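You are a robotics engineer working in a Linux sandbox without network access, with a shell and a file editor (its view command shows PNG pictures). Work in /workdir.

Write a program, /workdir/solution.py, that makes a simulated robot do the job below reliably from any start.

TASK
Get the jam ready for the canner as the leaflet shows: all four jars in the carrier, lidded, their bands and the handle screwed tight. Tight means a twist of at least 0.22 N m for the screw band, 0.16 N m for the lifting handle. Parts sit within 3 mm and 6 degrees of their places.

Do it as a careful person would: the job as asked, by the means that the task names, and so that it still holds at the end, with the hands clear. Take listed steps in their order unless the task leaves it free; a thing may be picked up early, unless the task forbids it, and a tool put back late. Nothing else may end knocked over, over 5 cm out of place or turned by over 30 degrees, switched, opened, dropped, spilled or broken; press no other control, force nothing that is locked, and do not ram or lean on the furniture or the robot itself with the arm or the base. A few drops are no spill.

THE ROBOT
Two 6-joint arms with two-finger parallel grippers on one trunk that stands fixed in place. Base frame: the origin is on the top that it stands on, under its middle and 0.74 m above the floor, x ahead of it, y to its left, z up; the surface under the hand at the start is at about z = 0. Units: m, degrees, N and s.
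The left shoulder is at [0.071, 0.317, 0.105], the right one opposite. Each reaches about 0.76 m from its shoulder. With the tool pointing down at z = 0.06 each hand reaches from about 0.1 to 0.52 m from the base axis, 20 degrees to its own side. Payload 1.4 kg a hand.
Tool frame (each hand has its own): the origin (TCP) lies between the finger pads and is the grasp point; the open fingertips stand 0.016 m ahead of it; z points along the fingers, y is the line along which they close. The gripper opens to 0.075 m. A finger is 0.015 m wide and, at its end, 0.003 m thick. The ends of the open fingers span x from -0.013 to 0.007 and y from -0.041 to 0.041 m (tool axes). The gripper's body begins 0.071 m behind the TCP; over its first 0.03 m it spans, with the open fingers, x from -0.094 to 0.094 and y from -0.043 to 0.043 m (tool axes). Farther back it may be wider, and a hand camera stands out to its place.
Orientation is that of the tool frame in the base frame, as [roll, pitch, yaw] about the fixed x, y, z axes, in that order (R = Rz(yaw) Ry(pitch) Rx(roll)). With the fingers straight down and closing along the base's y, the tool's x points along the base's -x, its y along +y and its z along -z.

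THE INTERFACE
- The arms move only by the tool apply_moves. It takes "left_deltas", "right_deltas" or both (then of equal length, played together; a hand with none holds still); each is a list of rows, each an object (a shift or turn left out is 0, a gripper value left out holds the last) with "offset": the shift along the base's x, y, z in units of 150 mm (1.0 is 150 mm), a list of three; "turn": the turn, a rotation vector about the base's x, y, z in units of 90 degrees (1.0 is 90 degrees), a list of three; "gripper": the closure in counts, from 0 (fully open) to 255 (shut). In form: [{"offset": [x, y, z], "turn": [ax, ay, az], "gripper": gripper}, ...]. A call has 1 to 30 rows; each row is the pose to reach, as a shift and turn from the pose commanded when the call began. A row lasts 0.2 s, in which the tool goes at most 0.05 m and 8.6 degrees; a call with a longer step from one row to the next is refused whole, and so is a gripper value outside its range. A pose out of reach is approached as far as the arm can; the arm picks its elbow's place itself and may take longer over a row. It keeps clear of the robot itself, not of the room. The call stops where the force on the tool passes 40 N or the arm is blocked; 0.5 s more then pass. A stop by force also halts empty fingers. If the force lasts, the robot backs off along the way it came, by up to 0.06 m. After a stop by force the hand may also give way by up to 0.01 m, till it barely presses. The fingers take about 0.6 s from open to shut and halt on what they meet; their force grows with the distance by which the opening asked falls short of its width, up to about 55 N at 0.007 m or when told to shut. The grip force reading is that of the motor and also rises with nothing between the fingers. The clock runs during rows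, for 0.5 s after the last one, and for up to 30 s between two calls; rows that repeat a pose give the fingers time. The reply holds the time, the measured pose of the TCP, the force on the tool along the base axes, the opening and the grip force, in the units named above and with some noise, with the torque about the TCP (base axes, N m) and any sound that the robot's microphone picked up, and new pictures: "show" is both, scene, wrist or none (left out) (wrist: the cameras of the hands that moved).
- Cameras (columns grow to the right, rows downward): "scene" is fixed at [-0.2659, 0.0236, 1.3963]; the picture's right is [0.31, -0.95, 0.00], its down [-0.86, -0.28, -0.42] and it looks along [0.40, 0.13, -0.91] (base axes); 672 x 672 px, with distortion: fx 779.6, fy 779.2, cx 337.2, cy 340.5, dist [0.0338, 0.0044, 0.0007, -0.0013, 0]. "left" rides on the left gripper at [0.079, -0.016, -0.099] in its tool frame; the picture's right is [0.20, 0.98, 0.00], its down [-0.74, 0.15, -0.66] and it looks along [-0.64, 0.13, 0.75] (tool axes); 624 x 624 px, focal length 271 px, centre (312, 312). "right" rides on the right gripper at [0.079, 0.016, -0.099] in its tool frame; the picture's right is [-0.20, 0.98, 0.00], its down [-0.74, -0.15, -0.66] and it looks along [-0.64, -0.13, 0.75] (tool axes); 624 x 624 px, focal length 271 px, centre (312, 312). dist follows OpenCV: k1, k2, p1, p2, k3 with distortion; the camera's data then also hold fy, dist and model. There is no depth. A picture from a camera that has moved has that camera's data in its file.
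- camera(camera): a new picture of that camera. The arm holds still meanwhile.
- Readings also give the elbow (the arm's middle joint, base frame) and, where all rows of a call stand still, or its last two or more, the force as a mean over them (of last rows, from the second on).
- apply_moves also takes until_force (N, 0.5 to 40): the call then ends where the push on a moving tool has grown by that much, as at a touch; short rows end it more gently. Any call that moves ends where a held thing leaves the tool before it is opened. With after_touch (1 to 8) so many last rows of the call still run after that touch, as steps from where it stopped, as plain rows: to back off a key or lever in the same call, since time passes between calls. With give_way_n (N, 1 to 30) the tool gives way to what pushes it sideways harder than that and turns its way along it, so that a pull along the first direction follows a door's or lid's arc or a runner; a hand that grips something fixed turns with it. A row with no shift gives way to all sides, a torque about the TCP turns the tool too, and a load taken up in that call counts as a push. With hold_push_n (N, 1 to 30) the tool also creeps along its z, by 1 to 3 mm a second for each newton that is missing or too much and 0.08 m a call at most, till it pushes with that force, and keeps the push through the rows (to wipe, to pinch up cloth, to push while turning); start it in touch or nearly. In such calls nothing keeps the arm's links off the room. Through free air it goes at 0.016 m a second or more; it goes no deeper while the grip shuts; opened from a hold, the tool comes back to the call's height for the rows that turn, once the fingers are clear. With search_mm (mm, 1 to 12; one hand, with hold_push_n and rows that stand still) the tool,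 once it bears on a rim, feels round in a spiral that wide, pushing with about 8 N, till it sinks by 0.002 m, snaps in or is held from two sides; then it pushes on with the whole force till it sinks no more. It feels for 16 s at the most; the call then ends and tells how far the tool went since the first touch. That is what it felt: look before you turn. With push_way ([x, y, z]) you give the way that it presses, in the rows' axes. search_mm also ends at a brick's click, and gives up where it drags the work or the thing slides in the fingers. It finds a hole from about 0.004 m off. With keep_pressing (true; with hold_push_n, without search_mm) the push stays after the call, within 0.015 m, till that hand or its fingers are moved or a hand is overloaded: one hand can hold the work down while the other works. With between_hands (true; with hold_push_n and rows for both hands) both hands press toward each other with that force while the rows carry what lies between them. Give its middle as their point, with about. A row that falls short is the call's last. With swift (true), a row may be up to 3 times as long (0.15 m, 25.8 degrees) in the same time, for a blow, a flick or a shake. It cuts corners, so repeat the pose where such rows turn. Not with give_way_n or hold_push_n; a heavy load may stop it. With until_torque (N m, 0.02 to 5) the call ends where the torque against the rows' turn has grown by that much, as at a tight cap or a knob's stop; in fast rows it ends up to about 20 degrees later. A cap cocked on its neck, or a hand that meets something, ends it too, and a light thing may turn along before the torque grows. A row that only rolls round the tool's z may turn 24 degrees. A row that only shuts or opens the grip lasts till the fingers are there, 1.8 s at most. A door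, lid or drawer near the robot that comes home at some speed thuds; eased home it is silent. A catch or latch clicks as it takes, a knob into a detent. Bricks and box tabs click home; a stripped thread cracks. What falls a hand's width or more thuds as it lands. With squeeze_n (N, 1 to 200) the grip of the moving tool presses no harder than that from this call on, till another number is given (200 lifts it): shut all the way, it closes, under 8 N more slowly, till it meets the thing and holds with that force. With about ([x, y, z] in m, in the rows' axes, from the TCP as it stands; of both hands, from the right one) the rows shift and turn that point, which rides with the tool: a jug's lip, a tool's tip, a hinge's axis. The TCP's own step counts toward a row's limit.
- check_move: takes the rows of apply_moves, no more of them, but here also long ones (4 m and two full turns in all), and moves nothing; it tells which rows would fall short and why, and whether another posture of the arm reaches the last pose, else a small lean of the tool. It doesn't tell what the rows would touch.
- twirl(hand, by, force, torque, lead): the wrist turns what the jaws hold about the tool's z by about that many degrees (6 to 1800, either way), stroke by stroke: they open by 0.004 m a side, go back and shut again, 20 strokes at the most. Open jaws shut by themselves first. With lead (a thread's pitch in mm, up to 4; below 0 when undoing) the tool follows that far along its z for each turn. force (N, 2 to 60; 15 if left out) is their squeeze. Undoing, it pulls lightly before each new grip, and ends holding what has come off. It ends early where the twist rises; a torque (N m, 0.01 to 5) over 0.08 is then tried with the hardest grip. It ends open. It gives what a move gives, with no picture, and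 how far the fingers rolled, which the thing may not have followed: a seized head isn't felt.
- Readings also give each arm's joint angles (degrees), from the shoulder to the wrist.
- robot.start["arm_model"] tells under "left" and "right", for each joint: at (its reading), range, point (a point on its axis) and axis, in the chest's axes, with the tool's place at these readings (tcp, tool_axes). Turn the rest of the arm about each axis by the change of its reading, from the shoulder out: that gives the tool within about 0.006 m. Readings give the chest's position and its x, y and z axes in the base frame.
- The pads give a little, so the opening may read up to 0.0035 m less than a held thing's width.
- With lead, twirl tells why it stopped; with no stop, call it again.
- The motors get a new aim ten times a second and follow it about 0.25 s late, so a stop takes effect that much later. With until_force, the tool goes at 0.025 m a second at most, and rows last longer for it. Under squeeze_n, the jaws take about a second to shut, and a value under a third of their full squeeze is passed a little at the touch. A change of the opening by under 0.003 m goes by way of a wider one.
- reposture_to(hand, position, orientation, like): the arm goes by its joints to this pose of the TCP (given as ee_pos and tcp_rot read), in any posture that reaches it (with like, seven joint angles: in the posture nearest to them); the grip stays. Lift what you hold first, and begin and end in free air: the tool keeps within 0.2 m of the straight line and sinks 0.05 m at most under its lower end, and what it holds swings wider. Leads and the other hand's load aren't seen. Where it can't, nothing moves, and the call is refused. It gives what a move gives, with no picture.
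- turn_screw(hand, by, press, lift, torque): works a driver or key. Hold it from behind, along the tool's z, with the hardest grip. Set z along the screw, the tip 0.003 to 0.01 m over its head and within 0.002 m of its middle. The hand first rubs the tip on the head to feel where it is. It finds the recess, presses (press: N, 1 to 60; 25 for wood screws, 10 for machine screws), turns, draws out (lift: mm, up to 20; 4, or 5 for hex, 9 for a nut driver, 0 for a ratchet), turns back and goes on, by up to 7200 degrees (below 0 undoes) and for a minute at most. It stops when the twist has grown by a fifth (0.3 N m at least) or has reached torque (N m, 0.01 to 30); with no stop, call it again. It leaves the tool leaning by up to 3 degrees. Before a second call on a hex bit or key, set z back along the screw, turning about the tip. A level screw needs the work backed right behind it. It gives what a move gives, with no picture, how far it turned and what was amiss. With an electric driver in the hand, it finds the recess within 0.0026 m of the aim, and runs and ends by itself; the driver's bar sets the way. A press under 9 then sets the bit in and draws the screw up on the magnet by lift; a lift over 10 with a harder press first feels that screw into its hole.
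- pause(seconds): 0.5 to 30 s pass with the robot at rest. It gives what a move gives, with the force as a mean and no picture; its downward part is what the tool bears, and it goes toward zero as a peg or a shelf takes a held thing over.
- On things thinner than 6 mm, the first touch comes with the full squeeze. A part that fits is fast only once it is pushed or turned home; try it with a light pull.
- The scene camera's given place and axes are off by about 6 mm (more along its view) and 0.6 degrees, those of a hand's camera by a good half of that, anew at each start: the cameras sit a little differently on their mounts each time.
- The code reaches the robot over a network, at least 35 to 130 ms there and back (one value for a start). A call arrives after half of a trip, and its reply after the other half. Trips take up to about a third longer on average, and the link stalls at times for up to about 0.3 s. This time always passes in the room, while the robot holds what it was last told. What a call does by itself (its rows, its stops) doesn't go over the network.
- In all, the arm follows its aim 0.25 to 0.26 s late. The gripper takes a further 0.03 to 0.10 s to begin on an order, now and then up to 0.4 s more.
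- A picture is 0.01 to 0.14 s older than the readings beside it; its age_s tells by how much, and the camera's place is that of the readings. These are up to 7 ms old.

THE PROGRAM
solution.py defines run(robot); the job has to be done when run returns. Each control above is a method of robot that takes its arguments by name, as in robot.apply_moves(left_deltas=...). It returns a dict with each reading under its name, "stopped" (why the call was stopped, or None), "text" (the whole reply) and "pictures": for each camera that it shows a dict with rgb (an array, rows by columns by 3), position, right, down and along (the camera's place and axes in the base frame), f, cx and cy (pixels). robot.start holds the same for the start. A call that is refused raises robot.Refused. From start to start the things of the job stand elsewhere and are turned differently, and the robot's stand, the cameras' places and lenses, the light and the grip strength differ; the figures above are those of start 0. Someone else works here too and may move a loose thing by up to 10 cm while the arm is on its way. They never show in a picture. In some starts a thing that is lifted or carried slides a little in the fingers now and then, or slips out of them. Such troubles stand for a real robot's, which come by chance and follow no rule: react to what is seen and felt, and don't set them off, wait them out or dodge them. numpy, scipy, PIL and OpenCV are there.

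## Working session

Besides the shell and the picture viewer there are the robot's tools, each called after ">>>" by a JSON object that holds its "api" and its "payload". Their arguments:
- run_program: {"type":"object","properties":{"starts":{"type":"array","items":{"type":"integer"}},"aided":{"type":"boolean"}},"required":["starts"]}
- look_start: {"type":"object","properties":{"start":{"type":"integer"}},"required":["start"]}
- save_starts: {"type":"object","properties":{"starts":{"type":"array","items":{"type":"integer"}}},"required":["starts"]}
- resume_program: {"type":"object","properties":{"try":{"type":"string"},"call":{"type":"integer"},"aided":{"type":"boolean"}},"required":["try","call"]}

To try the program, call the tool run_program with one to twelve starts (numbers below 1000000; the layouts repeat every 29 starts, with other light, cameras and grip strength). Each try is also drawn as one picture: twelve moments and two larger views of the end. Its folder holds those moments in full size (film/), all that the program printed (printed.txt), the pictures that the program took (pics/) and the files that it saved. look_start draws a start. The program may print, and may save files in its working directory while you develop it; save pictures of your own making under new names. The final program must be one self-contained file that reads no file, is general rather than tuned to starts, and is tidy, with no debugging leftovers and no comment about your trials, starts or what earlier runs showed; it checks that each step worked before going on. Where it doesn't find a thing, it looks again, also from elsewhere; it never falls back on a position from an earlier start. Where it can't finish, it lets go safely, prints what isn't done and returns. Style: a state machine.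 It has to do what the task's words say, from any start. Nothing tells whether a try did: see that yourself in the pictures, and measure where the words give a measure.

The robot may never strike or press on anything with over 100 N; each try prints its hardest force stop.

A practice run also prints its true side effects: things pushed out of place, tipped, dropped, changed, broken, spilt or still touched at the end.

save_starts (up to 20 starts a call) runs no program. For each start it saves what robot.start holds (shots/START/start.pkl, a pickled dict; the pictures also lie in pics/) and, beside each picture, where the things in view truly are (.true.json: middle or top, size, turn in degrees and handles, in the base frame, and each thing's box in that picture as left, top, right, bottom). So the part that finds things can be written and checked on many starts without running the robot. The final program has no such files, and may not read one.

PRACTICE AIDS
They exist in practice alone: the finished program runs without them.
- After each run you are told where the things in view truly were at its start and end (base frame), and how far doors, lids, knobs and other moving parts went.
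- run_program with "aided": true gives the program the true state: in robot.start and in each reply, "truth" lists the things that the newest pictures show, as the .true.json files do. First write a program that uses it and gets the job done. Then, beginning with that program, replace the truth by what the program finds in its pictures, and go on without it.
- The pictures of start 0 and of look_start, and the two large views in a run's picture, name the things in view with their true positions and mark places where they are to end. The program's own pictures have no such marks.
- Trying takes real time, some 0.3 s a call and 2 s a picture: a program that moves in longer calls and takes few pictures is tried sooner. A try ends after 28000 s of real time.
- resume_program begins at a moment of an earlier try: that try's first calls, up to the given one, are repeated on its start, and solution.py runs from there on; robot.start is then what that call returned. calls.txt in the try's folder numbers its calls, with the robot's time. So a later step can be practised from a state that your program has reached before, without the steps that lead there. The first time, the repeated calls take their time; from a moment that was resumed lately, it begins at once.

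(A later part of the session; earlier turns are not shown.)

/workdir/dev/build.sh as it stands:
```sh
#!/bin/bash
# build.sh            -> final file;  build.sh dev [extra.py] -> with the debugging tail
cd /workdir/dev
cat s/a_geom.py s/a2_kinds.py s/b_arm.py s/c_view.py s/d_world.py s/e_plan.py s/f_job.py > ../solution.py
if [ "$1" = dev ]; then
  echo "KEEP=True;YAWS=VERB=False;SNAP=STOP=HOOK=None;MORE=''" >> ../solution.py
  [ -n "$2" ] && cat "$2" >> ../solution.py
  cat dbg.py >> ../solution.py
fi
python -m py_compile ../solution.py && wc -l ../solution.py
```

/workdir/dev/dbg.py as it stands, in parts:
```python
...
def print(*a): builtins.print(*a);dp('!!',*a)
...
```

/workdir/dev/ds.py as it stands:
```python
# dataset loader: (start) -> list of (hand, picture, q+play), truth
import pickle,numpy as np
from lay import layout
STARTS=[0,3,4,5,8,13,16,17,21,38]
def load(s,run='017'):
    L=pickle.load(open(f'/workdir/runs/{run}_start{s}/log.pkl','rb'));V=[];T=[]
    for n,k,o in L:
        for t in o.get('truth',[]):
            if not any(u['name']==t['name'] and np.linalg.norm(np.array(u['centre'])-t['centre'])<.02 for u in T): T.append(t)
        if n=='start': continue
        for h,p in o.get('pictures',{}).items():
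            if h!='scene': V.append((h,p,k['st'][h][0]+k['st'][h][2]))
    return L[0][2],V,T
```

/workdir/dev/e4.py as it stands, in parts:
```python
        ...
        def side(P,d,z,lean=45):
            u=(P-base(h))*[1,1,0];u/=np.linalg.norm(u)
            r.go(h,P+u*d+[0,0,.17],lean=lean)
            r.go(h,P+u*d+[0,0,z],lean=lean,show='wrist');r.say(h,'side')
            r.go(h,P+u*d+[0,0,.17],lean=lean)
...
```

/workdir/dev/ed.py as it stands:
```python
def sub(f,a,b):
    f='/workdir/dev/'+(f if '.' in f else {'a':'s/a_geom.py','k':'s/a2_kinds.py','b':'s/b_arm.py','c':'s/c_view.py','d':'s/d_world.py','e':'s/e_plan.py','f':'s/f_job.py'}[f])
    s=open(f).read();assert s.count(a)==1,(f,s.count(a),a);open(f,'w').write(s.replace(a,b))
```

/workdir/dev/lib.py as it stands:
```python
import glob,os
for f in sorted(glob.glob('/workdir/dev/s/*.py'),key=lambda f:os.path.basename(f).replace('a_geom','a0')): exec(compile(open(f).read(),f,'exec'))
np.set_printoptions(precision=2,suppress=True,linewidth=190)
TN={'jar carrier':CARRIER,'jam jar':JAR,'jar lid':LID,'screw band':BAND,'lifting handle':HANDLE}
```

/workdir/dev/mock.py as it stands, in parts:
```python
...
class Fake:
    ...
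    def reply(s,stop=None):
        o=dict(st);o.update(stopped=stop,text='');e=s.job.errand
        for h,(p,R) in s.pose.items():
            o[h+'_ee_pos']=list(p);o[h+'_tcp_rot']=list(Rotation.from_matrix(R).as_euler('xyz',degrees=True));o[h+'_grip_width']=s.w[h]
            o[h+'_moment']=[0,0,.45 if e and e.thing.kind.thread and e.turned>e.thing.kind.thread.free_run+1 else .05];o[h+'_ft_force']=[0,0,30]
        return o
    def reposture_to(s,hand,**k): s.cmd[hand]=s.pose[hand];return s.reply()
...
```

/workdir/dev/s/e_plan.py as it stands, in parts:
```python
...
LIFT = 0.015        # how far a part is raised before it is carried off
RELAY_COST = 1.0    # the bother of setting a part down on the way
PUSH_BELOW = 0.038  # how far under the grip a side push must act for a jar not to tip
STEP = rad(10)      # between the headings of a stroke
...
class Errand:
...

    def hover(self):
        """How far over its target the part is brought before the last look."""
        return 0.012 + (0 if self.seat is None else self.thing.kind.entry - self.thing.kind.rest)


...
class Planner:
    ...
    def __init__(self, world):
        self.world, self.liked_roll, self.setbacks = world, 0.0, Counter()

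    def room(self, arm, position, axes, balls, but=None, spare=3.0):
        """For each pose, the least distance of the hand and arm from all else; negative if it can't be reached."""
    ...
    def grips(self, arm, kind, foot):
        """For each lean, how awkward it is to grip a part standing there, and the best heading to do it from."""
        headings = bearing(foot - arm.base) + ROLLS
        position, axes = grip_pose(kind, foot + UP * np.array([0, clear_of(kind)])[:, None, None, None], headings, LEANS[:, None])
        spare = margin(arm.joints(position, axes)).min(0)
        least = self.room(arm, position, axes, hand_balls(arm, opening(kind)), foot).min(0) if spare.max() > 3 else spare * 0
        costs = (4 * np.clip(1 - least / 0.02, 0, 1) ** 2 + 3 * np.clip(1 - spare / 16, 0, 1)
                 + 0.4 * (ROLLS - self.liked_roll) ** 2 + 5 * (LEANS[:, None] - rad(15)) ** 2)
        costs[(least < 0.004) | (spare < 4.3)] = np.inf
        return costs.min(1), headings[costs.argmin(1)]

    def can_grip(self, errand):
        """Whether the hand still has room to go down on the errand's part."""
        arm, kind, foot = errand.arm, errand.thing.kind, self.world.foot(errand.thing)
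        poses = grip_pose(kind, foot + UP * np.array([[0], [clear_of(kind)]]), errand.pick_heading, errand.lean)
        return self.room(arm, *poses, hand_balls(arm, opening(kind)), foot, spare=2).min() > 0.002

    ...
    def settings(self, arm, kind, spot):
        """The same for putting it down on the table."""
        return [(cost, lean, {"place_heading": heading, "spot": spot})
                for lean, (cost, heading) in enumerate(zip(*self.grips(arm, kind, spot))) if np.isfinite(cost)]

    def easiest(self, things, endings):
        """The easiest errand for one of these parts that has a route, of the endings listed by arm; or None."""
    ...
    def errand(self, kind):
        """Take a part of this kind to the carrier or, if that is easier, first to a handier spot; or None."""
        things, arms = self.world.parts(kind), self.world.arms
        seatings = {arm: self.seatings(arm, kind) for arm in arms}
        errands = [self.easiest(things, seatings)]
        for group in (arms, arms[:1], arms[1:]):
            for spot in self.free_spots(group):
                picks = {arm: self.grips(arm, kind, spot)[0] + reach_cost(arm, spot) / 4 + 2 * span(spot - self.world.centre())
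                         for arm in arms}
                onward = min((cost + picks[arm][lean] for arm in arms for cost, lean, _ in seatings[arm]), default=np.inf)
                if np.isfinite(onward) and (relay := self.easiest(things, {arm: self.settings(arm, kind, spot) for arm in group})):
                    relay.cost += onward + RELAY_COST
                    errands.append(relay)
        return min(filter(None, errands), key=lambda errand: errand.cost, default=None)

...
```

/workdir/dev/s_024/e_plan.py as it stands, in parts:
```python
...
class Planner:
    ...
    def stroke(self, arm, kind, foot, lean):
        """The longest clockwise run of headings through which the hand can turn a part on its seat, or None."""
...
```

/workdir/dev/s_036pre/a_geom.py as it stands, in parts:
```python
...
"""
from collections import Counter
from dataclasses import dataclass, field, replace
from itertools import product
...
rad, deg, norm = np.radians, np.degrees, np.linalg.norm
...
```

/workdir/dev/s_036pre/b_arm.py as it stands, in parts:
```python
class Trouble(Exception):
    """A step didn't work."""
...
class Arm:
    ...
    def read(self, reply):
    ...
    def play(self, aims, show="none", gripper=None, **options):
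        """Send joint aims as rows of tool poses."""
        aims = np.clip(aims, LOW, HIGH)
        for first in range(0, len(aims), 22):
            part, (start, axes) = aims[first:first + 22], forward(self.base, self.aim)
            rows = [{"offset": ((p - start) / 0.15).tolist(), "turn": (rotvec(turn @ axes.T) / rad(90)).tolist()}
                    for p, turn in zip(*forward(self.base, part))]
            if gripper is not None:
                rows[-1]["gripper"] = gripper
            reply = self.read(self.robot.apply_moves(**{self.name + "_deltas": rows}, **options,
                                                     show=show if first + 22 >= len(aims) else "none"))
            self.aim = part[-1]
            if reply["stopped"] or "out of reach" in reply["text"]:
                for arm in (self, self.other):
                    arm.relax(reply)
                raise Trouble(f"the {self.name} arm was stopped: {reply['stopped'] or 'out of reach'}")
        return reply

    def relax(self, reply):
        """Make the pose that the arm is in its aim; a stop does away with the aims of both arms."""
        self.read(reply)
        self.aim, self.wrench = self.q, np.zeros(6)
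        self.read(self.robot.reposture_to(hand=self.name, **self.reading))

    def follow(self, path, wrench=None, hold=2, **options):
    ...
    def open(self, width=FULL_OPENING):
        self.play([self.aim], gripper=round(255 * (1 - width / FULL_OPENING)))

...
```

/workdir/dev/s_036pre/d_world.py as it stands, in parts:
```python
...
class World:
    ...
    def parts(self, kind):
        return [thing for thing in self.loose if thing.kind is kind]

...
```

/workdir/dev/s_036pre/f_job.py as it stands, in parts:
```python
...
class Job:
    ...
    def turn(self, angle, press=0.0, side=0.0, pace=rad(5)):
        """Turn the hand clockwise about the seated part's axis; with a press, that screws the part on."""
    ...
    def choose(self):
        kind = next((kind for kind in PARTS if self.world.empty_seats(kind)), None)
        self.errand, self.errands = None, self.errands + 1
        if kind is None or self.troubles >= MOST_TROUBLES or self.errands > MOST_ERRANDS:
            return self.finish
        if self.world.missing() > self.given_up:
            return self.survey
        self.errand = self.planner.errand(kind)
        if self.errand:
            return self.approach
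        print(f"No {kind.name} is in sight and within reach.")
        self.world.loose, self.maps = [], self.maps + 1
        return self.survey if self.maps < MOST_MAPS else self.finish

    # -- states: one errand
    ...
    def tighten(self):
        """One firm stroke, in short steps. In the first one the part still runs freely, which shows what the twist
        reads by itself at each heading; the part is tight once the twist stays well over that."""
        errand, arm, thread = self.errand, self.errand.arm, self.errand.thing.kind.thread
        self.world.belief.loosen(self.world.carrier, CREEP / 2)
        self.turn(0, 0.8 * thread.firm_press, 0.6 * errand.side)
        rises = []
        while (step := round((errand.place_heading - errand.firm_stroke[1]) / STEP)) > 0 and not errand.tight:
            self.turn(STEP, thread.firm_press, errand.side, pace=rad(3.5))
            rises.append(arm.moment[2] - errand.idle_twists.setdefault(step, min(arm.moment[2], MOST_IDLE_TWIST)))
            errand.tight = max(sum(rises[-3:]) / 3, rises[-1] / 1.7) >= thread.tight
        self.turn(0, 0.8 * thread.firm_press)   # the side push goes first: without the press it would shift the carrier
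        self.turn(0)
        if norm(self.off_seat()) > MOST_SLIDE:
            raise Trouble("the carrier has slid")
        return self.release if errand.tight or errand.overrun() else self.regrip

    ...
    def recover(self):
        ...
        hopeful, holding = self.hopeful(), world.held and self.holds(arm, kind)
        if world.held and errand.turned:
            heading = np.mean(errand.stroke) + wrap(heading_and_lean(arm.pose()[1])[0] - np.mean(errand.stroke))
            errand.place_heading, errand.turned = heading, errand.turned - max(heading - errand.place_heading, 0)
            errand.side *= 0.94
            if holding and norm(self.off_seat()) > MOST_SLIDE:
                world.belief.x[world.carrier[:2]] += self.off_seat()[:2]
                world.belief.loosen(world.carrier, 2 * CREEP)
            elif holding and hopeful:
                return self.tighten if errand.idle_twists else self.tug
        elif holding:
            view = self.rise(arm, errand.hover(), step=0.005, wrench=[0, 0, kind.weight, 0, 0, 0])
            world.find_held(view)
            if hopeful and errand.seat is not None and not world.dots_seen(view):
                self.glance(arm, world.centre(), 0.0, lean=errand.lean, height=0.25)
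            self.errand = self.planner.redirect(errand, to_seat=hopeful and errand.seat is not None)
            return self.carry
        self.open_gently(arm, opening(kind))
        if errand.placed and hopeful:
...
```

```bash
cd /workdir/dev; python - <<'P'
from ed import sub
sub('e','''        self.world, self.liked_roll, self.setbacks = world, 0.0, Counter()
''','''        self.world, self.liked_roll, self.setbacks = world, 0.0, Counter()
        self.clearance = 0.004  # the least room round the hand where it grips
''')
sub('e','costs[(least < 0.004) | (spare < 4.3)] = np.inf','costs[(least < self.clearance) | (spare < 4.3)] = np.inf')
sub('e','foot, spare=2).min() > 0.002','foot, spare=2).min() > self.clearance - 0.002')
sub('e','''        things, arms = self.world.parts(kind), self.world.arms
        seatings = {arm: self.seatings(arm, kind) for arm in arms}
        errands = [self.easiest(things, seatings)]
''','''        things, arms = self.world.parts(kind), self.world.arms
        seatings = {arm: self.seatings(arm, kind) for arm in arms}
        if not any(seatings.values()):
            return None
        errands = [self.easiest(things, seatings)]
''')
sub('e','''                onward = min((cost + picks[arm][lean] for arm in arms for cost, lean, _ in seatings[arm]), default=np.inf)
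                if np.isfinite(onward) and (relay := self.easiest(things, {arm: self.settings(arm, kind, spot) for arm in group})):
                    relay.cost += onward + RELAY_COST
                    errands.append(relay)
''','''                onward = min(DEAD_END_COST, *(cost + picks[arm][lean] for arm in arms for cost, lean, _ in seatings[arm]))
                if onward < DEAD_END_COST or not any(errands):
                    if relay := self.easiest(things, {arm: self.settings(arm, kind, spot) for arm in group}):
                        relay.cost += onward + RELAY_COST
                        errands.append(relay)
''')
sub('e','''RELAY_COST = 1.0    # the bother of setting a part down on the way
''','''RELAY_COST = 1.0    # the bother of setting a part down on the way, ...
DEAD_END_COST = 40  # ... and of doing so where it can't go on to a seat at once
''')
sub('f','''        self.world.loose, self.maps = [], self.maps + 1
''','''        self.world.loose, self.maps = [], self.maps + 1
        self.planner.liked_roll, self.planner.clearance = 0.0, self.planner.clearance / 2
''')
# aim sync
sub('a','from collections import Counter','import re\nfrom collections import Counter')
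sub('b','''            self.aim = part[-1]
            if reply["stopped"] or "out of reach" in reply["text"]:
                for arm in (self, self.other):
                    arm.relax(reply)
                raise Trouble(f"the {self.name} arm was stopped: {reply['stopped'] or 'out of reach'}")
        return reply

    def relax(self, reply):
        """Make the pose that the arm is in its aim; a stop does away with the aims of both arms."""
        self.read(reply)
        self.aim, self.wrench = self.q, np.zeros(6)
        self.read(self.robot.reposture_to(hand=self.name, **self.reading))
''','''            short = re.search(r"out of reach.*?row (\\d+)", reply["text"])
            self.aim = part[int(short[1]) - 1 if short else -1]
            if reply["stopped"] or short:
                for arm in (self, self.other):
                    arm.relax(reply)
                raise Trouble(f"the {self.name} arm was stopped: {reply['stopped'] or 'out of reach'}")
        return reply

    def relax(self, reply):
        """Make the pose that the arm is in its aim. A stop has done about that already, for both arms."""
        self.read(reply)
        if reply["stopped"]:
            self.aim = self.q
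        self.wrench, present = np.zeros(6), self.q
        with suppress(self.robot.Refused):
            self.read(self.robot.reposture_to(hand=self.name, **self.reading))
            self.aim = present
''')
sub('a','from dataclasses import','from contextlib import suppress\nfrom dataclasses import')
# cut the firm stroke where it keeps failing
sub('e','''    def hover(self):
''','''    def shorten_firm_stroke(self):
        """Leave the present heading out of it, if enough remains on one side."""
        first, last = self.firm_stroke
        steps = round((first - self.place_heading) / STEP)
        rest = max((first, first - (steps - 2) * STEP), (first - (steps + 2) * STEP, last), key=lambda ends: ends[0] - ends[1])
        if 3.5 * STEP < rest[0] - rest[1] < first - last:
            self.firm_stroke = rest

    def hover(self):
''')
sub('f','''        while (step := round((errand.place_heading - errand.firm_stroke[1]) / STEP)) > 0 and not errand.tight:
            self.turn(STEP, thread.firm_press, errand.side, pace=rad(3.5))
''','''        while errand.place_heading > errand.firm_stroke[1] + STEP / 2 and not errand.tight:
            self.turn(STEP, thread.firm_press, errand.side, pace=rad(3.5))
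            step = round((errand.stroke[0] - errand.place_heading) / STEP)
''')
sub('f','''            elif holding and hopeful:
                return self.tighten if errand.idle_twists else self.tug
''','''            elif holding and hopeful and errand.idle_twists and errand.attempts % 2:
                return self.tighten
            elif holding and hopeful:
                errand.shorten_firm_stroke()
                self.turn(0)
                return self.tug
''')
P
grep -n "short\b" s/b_arm.py; python - <<'P'
import re,pickle,glob
for f in glob.glob('/workdir/runs/03[1-5]_*/out.txt'):
    for l in open(f):
        if 'out of reach' in l and 'text' in l and 'start57' not in f: print(f[14:28],l[:260].strip())
P
```

```text
123:            short = re.search(r"out of reach.*?row (\d+)", reply["text"])
124:            self.aim = part[int(short[1]) - 1 if short else -1]
125:            if reply["stopped"] or short:
035_start46/ou text 294 ["right hand out of reach, approached as far as the arm can: row 2 (row 2: the arm would meet the robot's body; short by 0.004 m and 1.0 degrees)"]
035_start46/ou text 298 ["right hand out of reach, approached as far as the arm can: row 3 (row 3: the arm would meet the robot's body; short by 0.01 m and 3.0 degrees)"]
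035_start46/ou text 302 ["right hand out of reach, approached as far as the arm can: row 3 (row 3: the arm would meet the robot's body; short by 0.006 m and 2.0 degrees)"]
035_start46/ou text 322 ["right hand out of reach, approached as far as the arm can: row 1 (row 1: the arm would meet the robot's body; short by 0.008 m and 2.0 degrees)"]
032_start62/ou text 393 ["left hand out of reach, approached as far as the arm can: row 4 (row 4: the arm would meet the robot's body; short by 0.005 m and 0.0 degrees)"]
032_start62/ou text 400 ["left hand out of reach, approached as far as the arm can: row 4 (row 4: the arm would meet the robot's body; short by 0.004 m and 0.0 degrees)"]
032_start62/ou text 411 ["right hand out of reach, approached as far as the arm can: row 3 (row 3: the arm would meet the robot's body; short by 0.004 m and 0.0 degrees)"]
032_start62/ou text 423 ["left hand out of reach, approached as far as the arm can: row 4 (row 4: the arm would meet the robot's body; short by 0.006 m and 0.0 degrees)"]
032_start62/ou text 430 ["left hand out of reach, approached as far as the arm can: row 5 (row 5: the arm would meet the robot's body; short by 0.017 m and 0.0 degrees)"]
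032_start62/ou text 441 ["right hand out of reach, approached as far as the arm can: row 3 (row 3: the arm would meet the robot's body; short by 0.009 m and 1.0 degrees)"]
032_start62/ou text 453 ["left hand out of reach, approached as far as the arm can: row 5 (row 5: the arm would meet the robot's body; short by 0.015 m and 0.0 degrees)"]
032_start62/ou text 460 ["left hand out of reach, approached as far as the arm can: row 4 (row 4: the arm would meet the robot's body; short by 0.004 m and 0.0 degrees)"]
032_start62/ou text 471 ["right hand out of reach, approached as far as the arm can: row 3 (row 3: the arm would meet the robot's body; short by 0.009 m and 0.0 degrees)"]
032_start62/ou text 483 ["left hand out of reach, approached as far as the arm can: row 5 (row 5: the arm would meet the robot's body; short by 0.015 m and 0.0 degrees)"]
032_start62/ou text 490 ["left hand out of reach, approached as far as the arm can: row 4 (row 4: the arm would meet the robot's body; short by 0.004 m and 0.0 degrees)"]
032_start62/ou text 497 ["left hand out of reach, approached as far as the arm can: row 4 (row 4: the arm would meet the robot's body; short by 0.004 m and 0.0 degrees)"]
032_start62/ou text 504 ["left hand out of reach, approached as far as the arm can: row 5 (row 5: the arm would meet the robot's body; short by 0.018 m and 0.0 degrees)"]
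032_start62/ou text 511 ["left hand out of reach, approached as far as the arm can: row 4 (row 4: the arm would meet the robot's body; short by 0.003 m and 0.0 degrees)"]
032_start62/ou text 523 ["right hand out of reach, approached as far as the arm can: row 1 (row 1: the arm would meet the robot's body; short by 0.01 m and 0.0 degrees)"]
032_start62/ou text 534 ["left hand out of reach, approached as far as the arm can: row 5 (row 5: the arm would meet the robot's body; short by 0.018 m and 0.0 degrees)"]
032_start62/ou text 541 ["left hand out of reach, approached as far as the arm can: row 4 (row 4: the arm would meet the robot's body; short by 0.005 m and 0.0 degrees)"]
031_start18/ou text 383 ["left hand out of reach, approached as far as the arm can: row 1 (row 1: the arm can't take that pose from this posture; short by 0.0 m and 4.0 degrees)"]
031_start36/ou text 546 ["left hand out of reach, approached as far as the arm can: row 1 (row 1: the arm can't take that pose from this posture; short by 0.0 m and 3.0 degrees)"]
035_start42/ou text 338 ["left hand out of reach, approached as far as the arm can: row 2 (row 2: the arm would meet the robot's body; short by 0.003 m and 0.0 degrees)"]
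035_start42/ou text 349 ["left hand out of reach, approached as far as the arm can: row 4 (row 4: the arm would meet the robot's body; short by 0.004 m and 0.0 degrees)"]
```

```bash
cd /workdir/dev; python - <<'P'
from ed import sub
sub('f','''            elif holding and hopeful and errand.idle_twists and errand.attempts % 2:
                return self.tighten
            elif holding and hopeful:
                errand.shorten_firm_stroke()
''','''            elif holding and hopeful:
                if errand.idle_twists and errand.attempts % 2:
                    return self.tighten
                errand.shorten_firm_stroke()
''')
P
./build.sh; (timeout 400 python mock.py 4 0.04 0.1 1 > /tmp/m1.txt 2>&1 &); timeout 400 python pl1.py 4,1,17,9,5 ; sleep 5; cut -c1-200 /tmp/m1.txt | tail -40
```

```text
1574 ../solution.py
4 13  jL15 jL15 jL8 jL8 lL15 lL22 lL22 >R15 lL15 bL15/180/90/22 bL15/180/90/-22 >R0 bL8/180/90/22 >R-12 bL8/90/60/-22 hL22/170/90/0 44s
1 13  jL15 jL15 jL15 jL8 lR15 lR15 lR15 >R15 lL15 bR15/180/90/-22 bR8/130/90/-22 bL22/180/60/-22 bR15/170/80/-22 hL22/180/90/0 46s
17 13  jL15 jL15 jL15 jL29 lR15 lR15 lR15 >R0 lL15 bR15/180/90/22 bR15/180/90/-22 bR15/110/80/-22 >R15 bL15/180/90/22 hL15/180/90/0 60s
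9 13  jR15 jR15 jR15 jR15 lR15 lR15 lR15 >R-12 lR15 bR8/180/90/-22 bR15/180/90/-22 bR8/180/60/22 >R22 bR0/80/60/22 hR22/160/90/0 60s
5 13  jL15 jL15 jL15 >L15 jR22 lL15 lR15 lL15 lR22 bR15/180/80/22 >R15 bL15/180/90/-22 >R15 bL15/140/70/-22 bR22/120/50/-22 hL29/120/90/0 63s
calibrate: the left arm was stopped: force
calibrate: the left arm was stopped: force
calibrate: the left arm was stopped: force
calibrate: the left arm was stopped: force
calibrate: the left arm was stopped: force
survey: the right arm was stopped: force
place: the left arm was stopped: force
approach: the left arm was stopped: force
approach: the left arm was stopped: force
carry: the left arm was stopped: force
place: the left arm was stopped: force
check: the left arm was stopped: force
place: the left arm was stopped: force
recover: the left arm was stopped: force
grasp: the left arm was stopped: force
place: the right arm was stopped: force
approach: the right arm was stopped: force
approach: the right arm was stopped: force
grasp: the left arm was stopped: force
screw: the left arm was stopped: force
The band may not be screwed tight.
tighten: the left arm was stopped: force
tighten: the left arm was stopped: force
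place: the left arm was stopped: force
screw: the left arm was stopped: force
The band may not be screwed tight.
screw: the left arm was stopped: force
The band may not be screwed tight.
tighten: the left arm was stopped: force
place: the right arm was stopped: force
release: the right arm was stopped: force
lift: the right arm was stopped: force
approach: the right arm was stopped: force
finish: the right arm was stopped: force
Not done: 1 band(s) not in place, 1 handle(s) not in place
628 {'recover': 31, 'choose': 31, 'approach': 30, 'grasp': 28, 'lift': 23, 'carry': 26, 'place': 25, 'release': 19, 'check': 23, 'engage': 3, 'screw': 8, 'tug': 7, 'regrip': 13, 'refit': 3, 'tighten':
```

```bash
cd /workdir/dev; ./build.sh; rm -rf s_036pre; cp -r s s_036; cp ../solution.py sol_036.py
```

```text
1574 ../solution.py
```

>>> {"api": "run_program", "payload": {"starts": [1019,1043,1024,1032,1020,1026,1016,1034,1022,1039,1015,1038], "aided": false}}

```text
start 1019: the program ran to its end; ended at 1405 s after 580 calls; force stops 0; side effects: none; picture: runs/036_start1019/film.png
truly, at the start (base frame, m): jar carrier middle [0.267, 0.173, 0.013], turned -56.0 degrees; jam jar middle [0.271, 0.372, 0.035], turned -65.0 degrees; jar lid middle [0.385, -0.209, 0.008], turned 162.0 degrees; jam jar middle [0.177, 0.437, 0.035], turned 17.0 degrees; jar lid middle [0.436, -0.027, 0.008], turned -175.0 degrees; jam jar middle [0.106, 0.558, 0.035], turned -65.0 degrees; jar lid middle [0.261, -0.171, 0.008], turned 151.0 degrees; jam jar middle [0.39, 0.371, 0.035], turned 170.0 degrees; jar lid middle [0.058, 0.096, 0.008], turned -15.0 degrees; screw band middle [0.353, -0.081, 0.011], turned -72.0 degrees; screw band middle [0.021, -0.152, 0.011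], turned -96.0 degrees; screw band middle [0.164, -0.315, 0.011], turned -117.0 degrees; screw band middle [0.221, -0.032, 0.011], turned 126.0 degrees; lifting handle middle [0.401, 0.584, 0.062], turned -158.0 degrees; leaflet middle [0.584, 0.252, 0.133], turned -84.0 degrees; handle holder middle [0.223, 0.59, 0.014], turned -90.0 degrees
truly, at the end (base frame, m): jar carrier middle [0.267, 0.175, 0.013], turned -57.0 degrees; jam jar middle [0.253, 0.11, 0.04], turned -60.0 degrees; jar lid middle [0.203, 0.189, 0.077], turned -84.0 degrees; jam jar middle [0.281, 0.239, 0.04], turned 43.0 degrees; jar lid middle [0.331, 0.161, 0.077], turned -108.0 degrees; jam jar middle [0.203, 0.189, 0.04], turned -164.0 degrees; jar lid middle [0.253, 0.111, 0.077], turned -121.0 degrees; jam jar middle [0.331, 0.161, 0.04], turned 175.0 degrees; jar lid middle [0.28, 0.239, 0.077], turned 67.0 degrees; screw band middle [0.331, 0.161, 0.075], turned -86.0 degrees; screw band middle [0.203, 0.189, 0.075], turned -81.0 degrees; screw band middle [0.281, 0.239, 0.075], turned 23.0 degrees; screw band middle [0.253, 0.11, 0.075], turned 116.0 degrees; lifting handle middle [0.267, 0.175, 0.08], turned -136.0 degrees; handle holder middle [0.223, 0.59, 0.014], turned -90.0 degrees
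No band is in sight and within reach.
The jam is ready for the canner.

start 1043: the program ran to its end; ended at 1396 s after 585 calls; force stops 0; side effects: none; picture: runs/036_start1043/film.png
truly, at the start (base frame, m): jar carrier middle [0.264, 0.284, 0.013], turned 81.0 degrees; jam jar middle [0.28, 0.783, 0.035], turned 80.0 degrees; jar lid middle [0.26, 0.11, 0.008], turned -95.0 degrees; jam jar middle [0.37, 0.596, 0.035], turned -151.0 degrees; jar lid middle [0.378, -0.022, 0.008], turned -148.0 degrees; jam jar middle [0.462, 0.551, 0.035], turned 101.0 degrees; jam jar middle [0.208, 0.548, 0.035], turned 132.0 degrees; jar lid middle [0.465, 0.153, 0.008], turned 23.0 degrees; screw band middle [0.205, -0.076, 0.011], turned 179.0 degrees; screw band middle [0.165, 0.037, 0.011], turned -172.0 degrees; screw band middle [0.368, 0.112, 0.011], turned -176.0 degrees; screw band middle [0.215, -0.173, 0.011], turned -136.0 degrees; lifting handle middle [0.11, 0.531, 0.062], turned 19.0 degrees; leaflet middle [0.647, 0.219, 0.133], turned -98.0 degrees; handle holder middle [0.323, 0.69, 0.014], turned -90.0 degrees
truly, at the end (base frame, m): jar carrier middle [0.265, 0.284, 0.013], turned 81.0 degrees; jam jar middle [0.212, 0.245, 0.04], turned 8.0 degrees; jar lid middle [0.212, 0.245, 0.077], turned 40.0 degrees; jam jar middle [0.303, 0.231, 0.04], turned -143.0 degrees; jar lid middle [0.226, 0.338, 0.077], turned -18.0 degrees; jam jar middle [0.226, 0.337, 0.04], turned 162.0 degrees; jar lid middle [0.303, 0.23, 0.077], turned -74.0 degrees; jam jar middle [0.317, 0.322, 0.04], turned 147.0 degrees; jar lid middle [0.317, 0.322, 0.077], turned 115.0 degrees; screw band middle [0.212, 0.245, 0.075], turned -151.0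 degrees; screw band middle [0.317, 0.322, 0.075], turned -126.0 degrees; screw band middle [0.303, 0.231, 0.075], turned 172.0 degrees; screw band middle [0.226, 0.337, 0.075], turned -137.0 degrees; lifting handle middle [0.265, 0.284, 0.08], turned -65.0 degrees; handle holder middle [0.323, 0.69, 0.014], turned -90.0 degrees
carry: the carrier isn't seen where it was
The jam is ready for the canner.

start 1024: the program ran to its end; ended at 1345 s after 582 calls; force stops 0; side effects: none; picture: runs/036_start1024/film.png
truly, at the start (base frame, m): jar carrier middle [0.228, -0.172, 0.013], turned 94.0 degrees; jam jar middle [0.291, -0.009, 0.035], turned -26.0 degrees; jar lid middle [0.252, -0.414, 0.008], turned -65.0 degrees; jam jar middle [0.29, 0.086, 0.035], turned 37.0 degrees; jar lid middle [0.338, -0.469, 0.008], turned -163.0 degrees; jam jar middle [0.107, 0.117, 0.035], turned 85.0 degrees; jar lid middle [0.462, -0.309, 0.008], turned 85.0 degrees; jam jar middle [0.435, -0.016, 0.035], turned -47.0 degrees; jar lid middle [0.104, -0.423, 0.008], turned -26.0 degrees; screw band middle [0.367, -0.55, 0.011], turned -153.0 degrees; screw band middle [0.129, -0.607, 0.011], turned -30.0 degrees; screw band middle [0.506, -0.402, 0.011], turned -154.0 degrees; screw band middle [0.38, -0.707, 0.011], turned -105.0 degrees; lifting handle middle [0.199, 0.035, 0.062], turned 102.0 degrees; handle holder middle [0.323, 0.19, 0.014], turned -90.0 degrees
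truly, at the end (base frame, m): jar carrier middle [0.227, -0.171, 0.013], turned 92.0 degrees; jam jar middle [0.271, -0.124, 0.04], turned -41.0 degrees; jar lid middle [0.274, -0.216, 0.077], turned -58.0 degrees; jam jar middle [0.182, -0.221, 0.04], turned -72.0 degrees; jar lid middle [0.27, -0.124, 0.077], turned -85.0 degrees; jam jar middle [0.178, -0.127, 0.04], turned 54.0 degrees; jar lid middle [0.178, -0.128, 0.077], turned 130.0 degrees; jam jar middle [0.275, -0.216, 0.04], turned -62.0 degrees; jar lid middle [0.182, -0.221, 0.077], turned 137.0 degrees; screw band middle [0.275, -0.216, 0.075], turned 168.0 degrees; screw band middle [0.178, -0.127, 0.075], turned -13.0 degrees; screw band middle [0.271, -0.124, 0.075], turned 169.0 degrees; screw band middle [0.182, -0.221, 0.075], turned -126.0 degrees; lifting handle middle [0.227, -0.171, 0.08], turned -12.0 degrees; handle holder middle [0.323, 0.19, 0.014], turned -90.0 degrees
carry: the right arm was stopped: stopped in row 11 (right hand): the held thing left the tool; the commanded pose is now the measured one
The jam is ready for the canner.

start 1032: the program ran to its end; ended at 936 s after 246 calls; force stops 0; side effects: none; picture: runs/036_start1032/film.png
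truly, at the start (base frame, m): jar carrier middle [0.212, 0.051, 0.013], turned -72.0 degrees; jam jar middle [0.566, 0.27, 0.035], turned 6.0 degrees; jar lid middle [0.524, -0.376, 0.008], turned -60.0 degrees; jam jar middle [0.338, 0.245, 0.035], turned 23.0 degrees; jar lid middle [0.169, -0.26, 0.008], turned 131.0 degrees; jam jar middle [0.442, 0.108, 0.035], turned 28.0 degrees; jar lid middle [0.306, -0.207, 0.008], turned 147.0 degrees; jam jar middle [0.206, 0.431, 0.035], turned -5.0 degrees; jar lid middle [0.416, -0.34, 0.008], turned 166.0 degrees; screw band middle [0.455, -0.047, 0.011], turned -169.0 degrees; screw band middle [0.316, -0.345, 0.011], turned -166.0 degrees; screw band middle [0.403, -0.153, 0.011], turned -155.0 degrees; screw band middle [0.157, -0.456, 0.011], turned -15.0 degrees; lifting handle middle [0.379, 0.427, 0.062], turned -57.0 degrees; handle holder middle [0.337, 0.41, 0.014], turned -64.0 degrees; leaflet middle [0.63, -0.097, 0.133], turned -84.0 degrees
truly, at the end (base frame, m): jar carrier middle [0.212, 0.051, 0.013], turned -72.0 degrees; jam jar middle [0.597, 0.347, 0.027], turned -16.0 degrees; jar lid middle [0.524, -0.376, 0.008], turned -60.0 degrees; jam jar middle [0.27, 0.021, 0.04], turned -18.0 degrees; jar lid middle [0.169, -0.26, 0.008], turned 131.0 degrees; jam jar middle [0.181, -0.007, 0.04], turned -14.0 degrees; jar lid middle [0.306, -0.207, 0.008], turned 147.0 degrees; jam jar middle [0.242, 0.11, 0.04], turned -100.0 degrees; jar lid middle [0.416, -0.34, 0.008], turned 166.0 degrees; screw band middle [0.316, -0.345, 0.011], turned -166.0 degrees; screw band middle [0.403, -0.153, 0.011], turned -155.0 degrees; lifting handle middle [0.379, 0.427, 0.062], turned -57.0 degrees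; handle holder middle [0.337, 0.41, 0.014], turned -64.0 degrees
carry: the left arm was stopped: stopped in row 12 (left hand): the held thing left the tool; the commanded pose is now the measured one
No jar is in sight and within reach.
No jar is in sight and within reach.
No jar is in sight and within reach.
Not done: 1 jar(s) not in place, 4 lid(s) not in place, 4 band(s) not in place, 1 handle(s) not in place

start 1020: the program ran to its end; ended at 1498 s after 609 calls; force stops 0; side effects: none; picture: runs/036_start1020/film.png
truly, at the start (base frame, m): jar carrier middle [0.413, 0.028, 0.013], turned -88.0 degrees; jam jar middle [0.215, 0.252, 0.035], turned -144.0 degrees; jar lid middle [0.223, 0.021, 0.008], turned -25.0 degrees; jam jar middle [0.197, 0.117, 0.035], turned -80.0 degrees; jar lid middle [0.152, -0.058, 0.008], turned -103.0 degrees; jam jar middle [0.37, 0.275, 0.035], turned 144.0 degrees; jar lid middle [0.562, -0.314, 0.008], turned -141.0 degrees; jam jar middle [0.466, 0.27, 0.035], turned -135.0 degrees; jar lid middle [0.269, -0.119, 0.008], turned 89.0 degrees; screw band middle [0.201, -0.461, 0.011], turned -147.0 degrees; screw band middle [0.245, -0.197, 0.011], turned -35.0 degrees; screw band middle [0.395, -0.29, 0.011], turned -61.0 degrees; screw band middle [0.388, -0.463, 0.011], turned 88.0 degrees; lifting handle middle [0.26, 0.375, 0.062], turned -93.0 degrees; handle holder middle [0.323, 0.44, 0.014], turned -90.0 degrees; leaflet middle [0.68, 0.146, 0.133], turned -87.0 degrees
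truly, at the end (base frame, m): jar carrier middle [0.413, 0.03, 0.013], turned -89.0 degrees; jam jar middle [0.459, 0.077, 0.04], turned -139.0 degrees; jar lid middle [0.367, 0.076, 0.077], turned 54.0 degrees; jam jar middle [0.368, -0.017, 0.04], turned -15.0 degrees; jar lid middle [0.459, 0.078, 0.077], turned -8.0 degrees; jam jar middle [0.461, -0.015, 0.04], turned 93.0 degrees; jar lid middle [0.461, -0.015, 0.077], turned -76.0 degrees; jam jar middle [0.366, 0.076, 0.04], turned -110.0 degrees; jar lid middle [0.368, -0.017, 0.077], turned 149.0 degrees; screw band middle [0.461, -0.015, 0.075], turned -121.0 degrees; screw band middle [0.368, -0.017, 0.075], turned -80.0 degrees; screw band middle [0.366, 0.076, 0.075], turned -19.0 degrees; screw band middle [0.459, 0.077, 0.075], turned 155.0 degrees; lifting handle middle [0.413, 0.03, 0.08], turned -113.0 degrees; handle holder middle [0.323, 0.44, 0.014], turned -90.0 degrees
The jam is ready for the canner.

start 1026: the program ran to its end; ended at 1465 s after 615 calls; force stops 0; side effects: none; picture: runs/036_start1026/film.png
truly, at the start (base frame, m): jar carrier middle [0.435, 0.027, 0.013], turned -98.0 degrees; jam jar middle [0.351, 0.227, 0.035], turned 128.0 degrees; jar lid middle [0.2, -0.146, 0.008], turned 36.0 degrees; jam jar middle [0.232, 0.082, 0.035], turned -105.0 degrees; jar lid middle [0.31, -0.162, 0.008], turned 169.0 degrees; jam jar middle [0.194, 0.221, 0.035], turned -63.0 degrees; jar lid middle [0.389, -0.147, 0.008], turned 16.0 degrees; jam jar middle [0.225, 0.332, 0.035], turned -173.0 degrees; jar lid middle [0.492, -0.15, 0.008], turned -43.0 degrees; screw band middle [0.159, -0.006, 0.011], turned 119.0 degrees; screw band middle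 [0.28, -0.27, 0.011], turned -59.0 degrees; screw band middle [0.465, -0.246, 0.011], turned 25.0 degrees; screw band middle [0.275, -0.37, 0.011], turned 111.0 degrees; lifting handle middle [0.205, 0.408, 0.062], turned -83.0 degrees; handle holder middle [0.323, 0.49, 0.014], turned -90.0 degrees; leaflet middle [0.679, 0.065, 0.133], turned -92.0 degrees
truly, at the end (base frame, m): jar carrier middle [0.443, 0.033, 0.013], turned -101.0 degrees; jam jar middle [0.406, 0.088, 0.04], turned 115.0 degrees; jar lid middle [0.406, 0.088, 0.077], turned 130.0 degrees; jam jar middle [0.388, -0.004, 0.04], turned -91.0 degrees; jar lid middle [0.388, -0.004, 0.077], turned -173.0 degrees; jam jar middle [0.498, 0.069, 0.04], turned 10.0 degrees; jar lid middle [0.479, -0.023, 0.077], turned 18.0 degrees; jam jar middle [0.479, -0.022, 0.04], turned 150.0 degrees; jar lid middle [0.498, 0.069, 0.077], turned 9.0 degrees; screw band middle [0.406, 0.088, 0.075], turned 96.0 degrees; screw band middle [0.388, -0.004, 0.075], turned -125.0 degrees; screw band middle [0.479, -0.022, 0.075], turned -77.0 degrees; screw band middle [0.498, 0.069, 0.075], turned 99.0 degrees; lifting handle middle [0.443, 0.033, 0.08], turned -91.0 degrees; handle holder middle [0.323, 0.49, 0.014], turned -90.0 degrees
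carry: the carrier isn't seen where it was
tighten: the carrier has slid
carry: the carrier isn't seen where it was
The jam is ready for the canner.

start 1016: the program ran to its end; ended at 1430 s after 594 calls; force stops 0; side effects: none; picture: runs/036_start1016/film.png
truly, at the start (base frame, m): jar carrier middle [0.199, 0.081, 0.013], turned 94.0 degrees; jar lid middle [0.263, -0.276, 0.008], turned 14.0 degrees; jam jar middle [0.293, 0.392, 0.035], turned -15.0 degrees; jar lid middle [0.27, -0.147, 0.008], turned 163.0 degrees; jam jar middle [0.415, 0.145, 0.035], turned 8.0 degrees; jar lid middle [0.48, -0.1, 0.008], turned 115.0 degrees; jam jar middle [0.422, 0.274, 0.035], turned -135.0 degrees; jar lid middle [0.266, -0.396, 0.008], turned 154.0 degrees; screw band middle [0.391, -0.122, 0.011], turned 80.0 degrees; screw band middle [0.453, -0.392, 0.011], turned -47.0 degrees; screw band middle [0.36, -0.2, 0.011], turned 87.0 degrees; screw band middle [0.193, -0.181, 0.011], turned -101.0 degrees; lifting handle middle [0.189, 0.324, 0.062], turned 79.0 degrees; handle holder middle [0.323, 0.49, 0.014], turned -90.0 degrees; leaflet middle [0.661, 0.024, 0.133], turned -93.0 degrees
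truly, at the end (base frame, m): jar carrier middle [0.201, 0.08, 0.013], turned 94.0 degrees; jam jar middle [0.158, 0.03, 0.04], turned -75.0 degrees; jar lid middle [0.251, 0.037, 0.077], turned 126.0 degrees; jam jar middle [0.252, 0.037, 0.04], turned -12.0 degrees; jar lid middle [0.158, 0.029, 0.077], turned -109.0 degrees; jam jar middle [0.152, 0.124, 0.04], turned 2.0 degrees; jar lid middle [0.244, 0.131, 0.077], turned -165.0 degrees; jam jar middle [0.244, 0.13, 0.04], turned 146.0 degrees; jar lid middle [0.152, 0.123, 0.077], turned -65.0 degrees; screw band middle [0.252, 0.037, 0.075], turned 64.0 degrees; screw band middle [0.152, 0.124, 0.075], turned -16.0 degrees; screw band middle [0.158, 0.03, 0.075], turned 96.0 degrees; screw band middle [0.244, 0.13, 0.075], turned -126.0 degrees; lifting handle middle [0.201, 0.08, 0.08], turned -39.0 degrees; handle holder middle [0.323, 0.49, 0.014], turned -90.0 degrees
carry: the carrier isn't seen where it was
The jam is ready for the canner.

start 1034: the program ran to its end; ended at 1310 s after 542 calls; force stops 0; side effects: none; picture: runs/036_start1034/film.png
truly, at the start (base frame, m): jar carrier middle [0.281, -0.192, 0.013], turned 107.0 degrees; jam jar middle [0.267, 0.02, 0.035], turned -83.0 degrees; jar lid middle [0.444, -0.387, 0.008], turned -84.0 degrees; jam jar middle [0.407, 0.063, 0.035], turned 31.0 degrees; jar lid middle [0.144, -0.369, 0.008], turned -134.0 degrees; jam jar middle [0.134, 0.073, 0.035], turned -165.0 degrees; jar lid middle [0.308, -0.399, 0.008], turned -66.0 degrees; jam jar middle [0.226, 0.122, 0.035], turned 78.0 degrees; jar lid middle [0.163, -0.513, 0.008], turned 38.0 degrees; screw band middle [0.16, -0.666, 0.011], turned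 6.0 degrees; screw band middle [0.306, -0.523, 0.011], turned 60.0 degrees; screw band middle [0.393, -0.533, 0.011], turned -108.0 degrees; screw band middle [0.338, -0.646, 0.011], turned 42.0 degrees; lifting handle middle [0.071, -0.111, 0.062], turned -78.0 degrees; handle holder middle [0.323, 0.19, 0.014], turned -90.0 degrees; leaflet middle [0.645, -0.286, 0.133], turned -75.0 degrees
truly, at the end (base frame, m): jar carrier middle [0.281, -0.191, 0.013], turned 105.0 degrees; jam jar middle [0.314, -0.133, 0.04], turned -39.0 degrees; jar lid middle [0.338, -0.223, 0.077], turned 2.0 degrees; jam jar middle [0.249, -0.247, 0.04], turned 7.0 degrees; jar lid middle [0.313, -0.133, 0.077], turned 48.0 degrees; jam jar middle [0.223, -0.158, 0.04], turned -133.0 degrees; jar lid middle [0.249, -0.247, 0.077], turned 8.0 degrees; jam jar middle [0.338, -0.223, 0.04], turned 84.0 degrees; jar lid middle [0.223, -0.159, 0.077], turned -136.0 degrees; screw band middle [0.249, -0.247, 0.075], turned 36.0 degrees; screw band middle [0.338, -0.223, 0.075], turned 80.0 degrees; screw band middle [0.314, -0.133, 0.075], turned -69.0 degrees; screw band middle [0.223, -0.158, 0.075], turned 106.0 degrees; lifting handle middle [0.281, -0.191, 0.08], turned -147.0 degrees; handle holder middle [0.323, 0.19, 0.014], turned -90.0 degrees
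The jam is ready for the canner.

start 1022: the program ran to its end; ended at 1519 s after 628 calls; force stops 0; side effects: none; picture: runs/036_start1022/film.png
truly, at the start (base frame, m): jar carrier middle [0.409, 0.103, 0.013], turned -82.0 degrees; jam jar middle [0.434, 0.41, 0.035], turned 97.0 degrees; jar lid middle [0.231, -0.268, 0.008], turned 132.0 degrees; jam jar middle [0.415, 0.534, 0.035], turned 36.0 degrees; jar lid middle [0.385, -0.071, 0.008], turned 154.0 degrees; jam jar middle [0.33, 0.322, 0.035], turned 174.0 degrees; jar lid middle [0.21, 0.023, 0.008], turned -10.0 degrees; jam jar middle [0.221, 0.377, 0.035], turned -87.0 degrees; jar lid middle [0.428, -0.163, 0.008], turned 67.0 degrees; screw band middle [0.26, -0.428, 0.011], turned -28.0 degrees; screw band middle [0.284, -0.062, 0.011], turned 1.0 degrees; screw band middle [0.308, -0.153, 0.011], turned -48.0 degrees; screw band middle [0.492, -0.365, 0.011], turned -21.0 degrees; lifting handle middle [0.432, 0.305, 0.062], turned 147.0 degrees; handle holder middle [0.323, 0.49, 0.014], turned -90.0 degrees; leaflet middle [0.681, 0.067, 0.133], turned -84.0 degrees
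truly, at the end (base frame, m): jar carrier middle [0.41, 0.104, 0.013], turned -84.0 degrees; jam jar middle [0.453, 0.154, 0.04], turned 120.0 degrees; jar lid middle [0.452, 0.154, 0.077], turned -23.0 degrees; jam jar middle [0.461, 0.061, 0.04], turned 14.0 degrees; jar lid middle [0.368, 0.052, 0.077], turned -139.0 degrees; jam jar middle [0.368, 0.052, 0.04], turned -162.0 degrees; jar lid middle [0.358, 0.145, 0.077], turned 92.0 degrees; jam jar middle [0.359, 0.145, 0.04], turned -94.0 degrees; jar lid middle [0.461, 0.061, 0.077], turned 176.0 degrees; screw band middle [0.453, 0.154, 0.075], turned 62.0 degrees; screw band middle [0.359, 0.145, 0.075], turned 2.0 degrees; screw band middle [0.368, 0.052, 0.075], turned -66.0 degrees; screw band middle [0.461, 0.061, 0.075], turned 15.0 degrees; lifting handle middle [0.41, 0.104, 0.08], turned 151.0 degrees; handle holder middle [0.323, 0.49, 0.014], turned -90.0 degrees
The jam is ready for the canner.

start 1039: the program ran to its end; ended at 1559 s after 646 calls; force stops 0; side effects: none; picture: runs/036_start1039/film.png
truly, at the start (base frame, m): jar carrier middle [0.417, 0.152, 0.013], turned -4.0 degrees; jam jar middle [0.427, 0.604, 0.035], turned 127.0 degrees; jar lid middle [0.217, 0.199, 0.008], turned -50.0 degrees; jam jar middle [0.323, 0.381, 0.035], turned 158.0 degrees; jar lid middle [0.252, -0.116, 0.008], turned -137.0 degrees; jam jar middle [0.506, 0.305, 0.035], turned -180.0 degrees; jar lid middle [0.185, 0.081, 0.008], turned 13.0 degrees; jam jar middle [0.502, 0.449, 0.035], turned -71.0 degrees; jar lid middle [0.326, -0.032, 0.008], turned -5.0 degrees; screw band middle [0.336, -0.109, 0.011], turned -83.0 degrees; screw band middle [0.263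, -0.441, 0.011], turned 23.0 degrees; screw band middle [0.488, -0.203, 0.011], turned 174.0 degrees; screw band middle [0.491, -0.116, 0.011], turned -119.0 degrees; lifting handle middle [0.215, 0.305, 0.062], turned 35.0 degrees; handle holder middle [0.323, 0.49, 0.014], turned -90.0 degrees; leaflet middle [0.701, 0.06, 0.133], turned -84.0 degrees
truly, at the end (base frame, m): jar carrier middle [0.419, 0.151, 0.013], turned -6.0 degrees; jam jar middle [0.377, 0.202, 0.04], turned 139.0 degrees; jar lid middle [0.377, 0.202, 0.077], turned 66.0 degrees; jam jar middle [0.471, 0.193, 0.04], turned 145.0 degrees; jar lid middle [0.471, 0.192, 0.077], turned -74.0 degrees; jam jar middle [0.461, 0.1, 0.04], turned 142.0 degrees; jar lid middle [0.461, 0.1, 0.077], turned 65.0 degrees; jam jar middle [0.368, 0.109, 0.04], turned -64.0 degrees; jar lid middle [0.368, 0.109, 0.077], turned 70.0 degrees; screw band middle [0.368, 0.109, 0.075], turned -99.0 degrees; screw band middle [0.471, 0.193, 0.075], turned 44.0 degrees; screw band middle [0.377, 0.202, 0.075], turned -122.0 degrees; screw band middle [0.461, 0.1, 0.075], turned -162.0 degrees; lifting handle middle [0.419, 0.151, 0.08], turned -4.0 degrees; handle holder middle [0.323, 0.49, 0.014], turned -90.0 degrees
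carry: the right arm was stopped: stopped in row 12 (right hand): the held thing left the tool; the commanded pose is now the measured one
carry: the carrier isn't seen where it was
The jam is ready for the canner.

start 1015: the program ran to its end; ended at 1450 s after 594 calls; force stops 0; side effects: none; picture: runs/036_start1015/film.png
truly, at the start (base frame, m): jar carrier middle [0.398, 0.18, 0.013], turned 118.0 degrees; jam jar middle [0.167, 0.367, 0.035], turned -18.0 degrees; jar lid middle [0.543, -0.195, 0.008], turned 119.0 degrees; jam jar middle [0.156, 0.493, 0.035], turned -76.0 degrees; jar lid middle [0.178, -0.282, 0.008], turned -1.0 degrees; jam jar middle [0.329, 0.447, 0.035], turned -39.0 degrees; jar lid middle [0.155, 0.22, 0.008], turned 96.0 degrees; jam jar middle [0.451, 0.488, 0.035], turned 93.0 degrees; jar lid middle [0.194, 0.146, 0.008], turned -97.0 degrees; screw band middle [0.527, -0.013, 0.011], turned -105.0 degrees; screw band middle [0.239, -0.125, 0.011], turned 137.0 degrees; screw band middle [0.175, -0.025, 0.011], turned 152.0 degrees; screw band middle [0.307, -0.286, 0.011], turned 69.0 degrees; lifting handle middle [0.244, 0.437, 0.062], turned 107.0 degrees; handle holder middle [0.323, 0.59, 0.014], turned -90.0 degrees
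truly, at the end (base frame, m): jar carrier middle [0.398, 0.176, 0.013], turned 117.0 degrees; jam jar middle [0.335, 0.196, 0.04], turned -56.0 degrees; jar lid middle [0.418, 0.24, 0.077], turned -97.0 degrees; jam jar middle [0.418, 0.239, 0.04], turned -80.0 degrees; jar lid middle [0.46, 0.156, 0.077], turned 166.0 degrees; jam jar middle [0.378, 0.113, 0.04], turned -71.0 degrees; jar lid middle [0.377, 0.114, 0.077], turned 111.0 degrees; jam jar middle [0.461, 0.156, 0.04], turned 98.0 degrees; jar lid middle [0.335, 0.197, 0.077], turned 26.0 degrees; screw band middle [0.461, 0.156, 0.075], turned -140.0 degrees; screw band middle [0.335, 0.196, 0.075], turned 153.0 degrees; screw band middle [0.378, 0.113, 0.075], turned 143.0 degrees; screw band middle [0.418, 0.239, 0.075], turned 125.0 degrees; lifting handle middle [0.398, 0.176, 0.08], turned 6.0 degrees; handle holder middle [0.323, 0.59, 0.014], turned -90.0 degrees
carry: the carrier isn't seen where it was
The jam is ready for the canner.

start 1038: the program ran to its end; ended at 1389 s after 578 calls; force stops 0; side effects: none; picture: runs/036_start1038/film.png
truly, at the start (base frame, m): jar carrier middle [0.344, 0.017, 0.013], turned -90.0 degrees; jam jar middle [0.102, 0.064, 0.035], turned -109.0 degrees; jar lid middle [0.35, -0.412, 0.008], turned 126.0 degrees; jam jar middle [0.232, 0.384, 0.035], turned 125.0 degrees; jar lid middle [0.453, -0.439, 0.008], turned -73.0 degrees; jam jar middle [0.189, 0.214, 0.035], turned 36.0 degrees; jar lid middle [0.323, -0.168, 0.008], turned -20.0 degrees; jam jar middle [0.468, 0.187, 0.035], turned 125.0 degrees; jar lid middle [0.131, -0.121, 0.008], turned -151.0 degrees; screw band middle [0.267, -0.366, 0.011],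 turned -160.0 degrees; screw band middle [0.167, -0.469, 0.011], turned -58.0 degrees; screw band middle [0.433, -0.36, 0.011], turned -57.0 degrees; screw band middle [0.545, -0.081, 0.011], turned -115.0 degrees; lifting handle middle [0.367, 0.186, 0.062], turned -142.0 degrees; handle holder middle [0.323, 0.39, 0.014], turned -90.0 degrees; leaflet middle [0.709, 0.052, 0.133], turned -87.0 degrees
truly, at the end (base frame, m): jar carrier middle [0.342, 0.018, 0.013], turned -91.0 degrees; jam jar middle [0.296, 0.067, 0.04], turned -124.0 degrees; jar lid middle [0.389, 0.063, 0.077], turned -45.0 degrees; jam jar middle [0.388, -0.029, 0.04], turned 90.0 degrees; jar lid middle [0.387, -0.029, 0.077], turned 43.0 degrees; jam jar middle [0.294, -0.028, 0.04], turned 51.0 degrees; jar lid middle [0.293, -0.028, 0.077], turned 77.0 degrees; jam jar middle [0.39, 0.064, 0.04], turned -155.0 degrees; jar lid middle [0.295, 0.066, 0.077], turned -38.0 degrees; screw band middle [0.294, -0.028, 0.075], turned -124.0 degrees; screw band middle [0.296, 0.067, 0.075], turned 37.0 degrees; screw band middle [0.388, -0.029, 0.075], turned -48.0 degrees; screw band middle [0.39, 0.064, 0.075], turned -59.0 degrees; lifting handle middle [0.342, 0.018, 0.08], turned -123.0 degrees; handle holder middle [0.323, 0.39, 0.014], turned -90.0 degrees
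The jam is ready for the canner.
```

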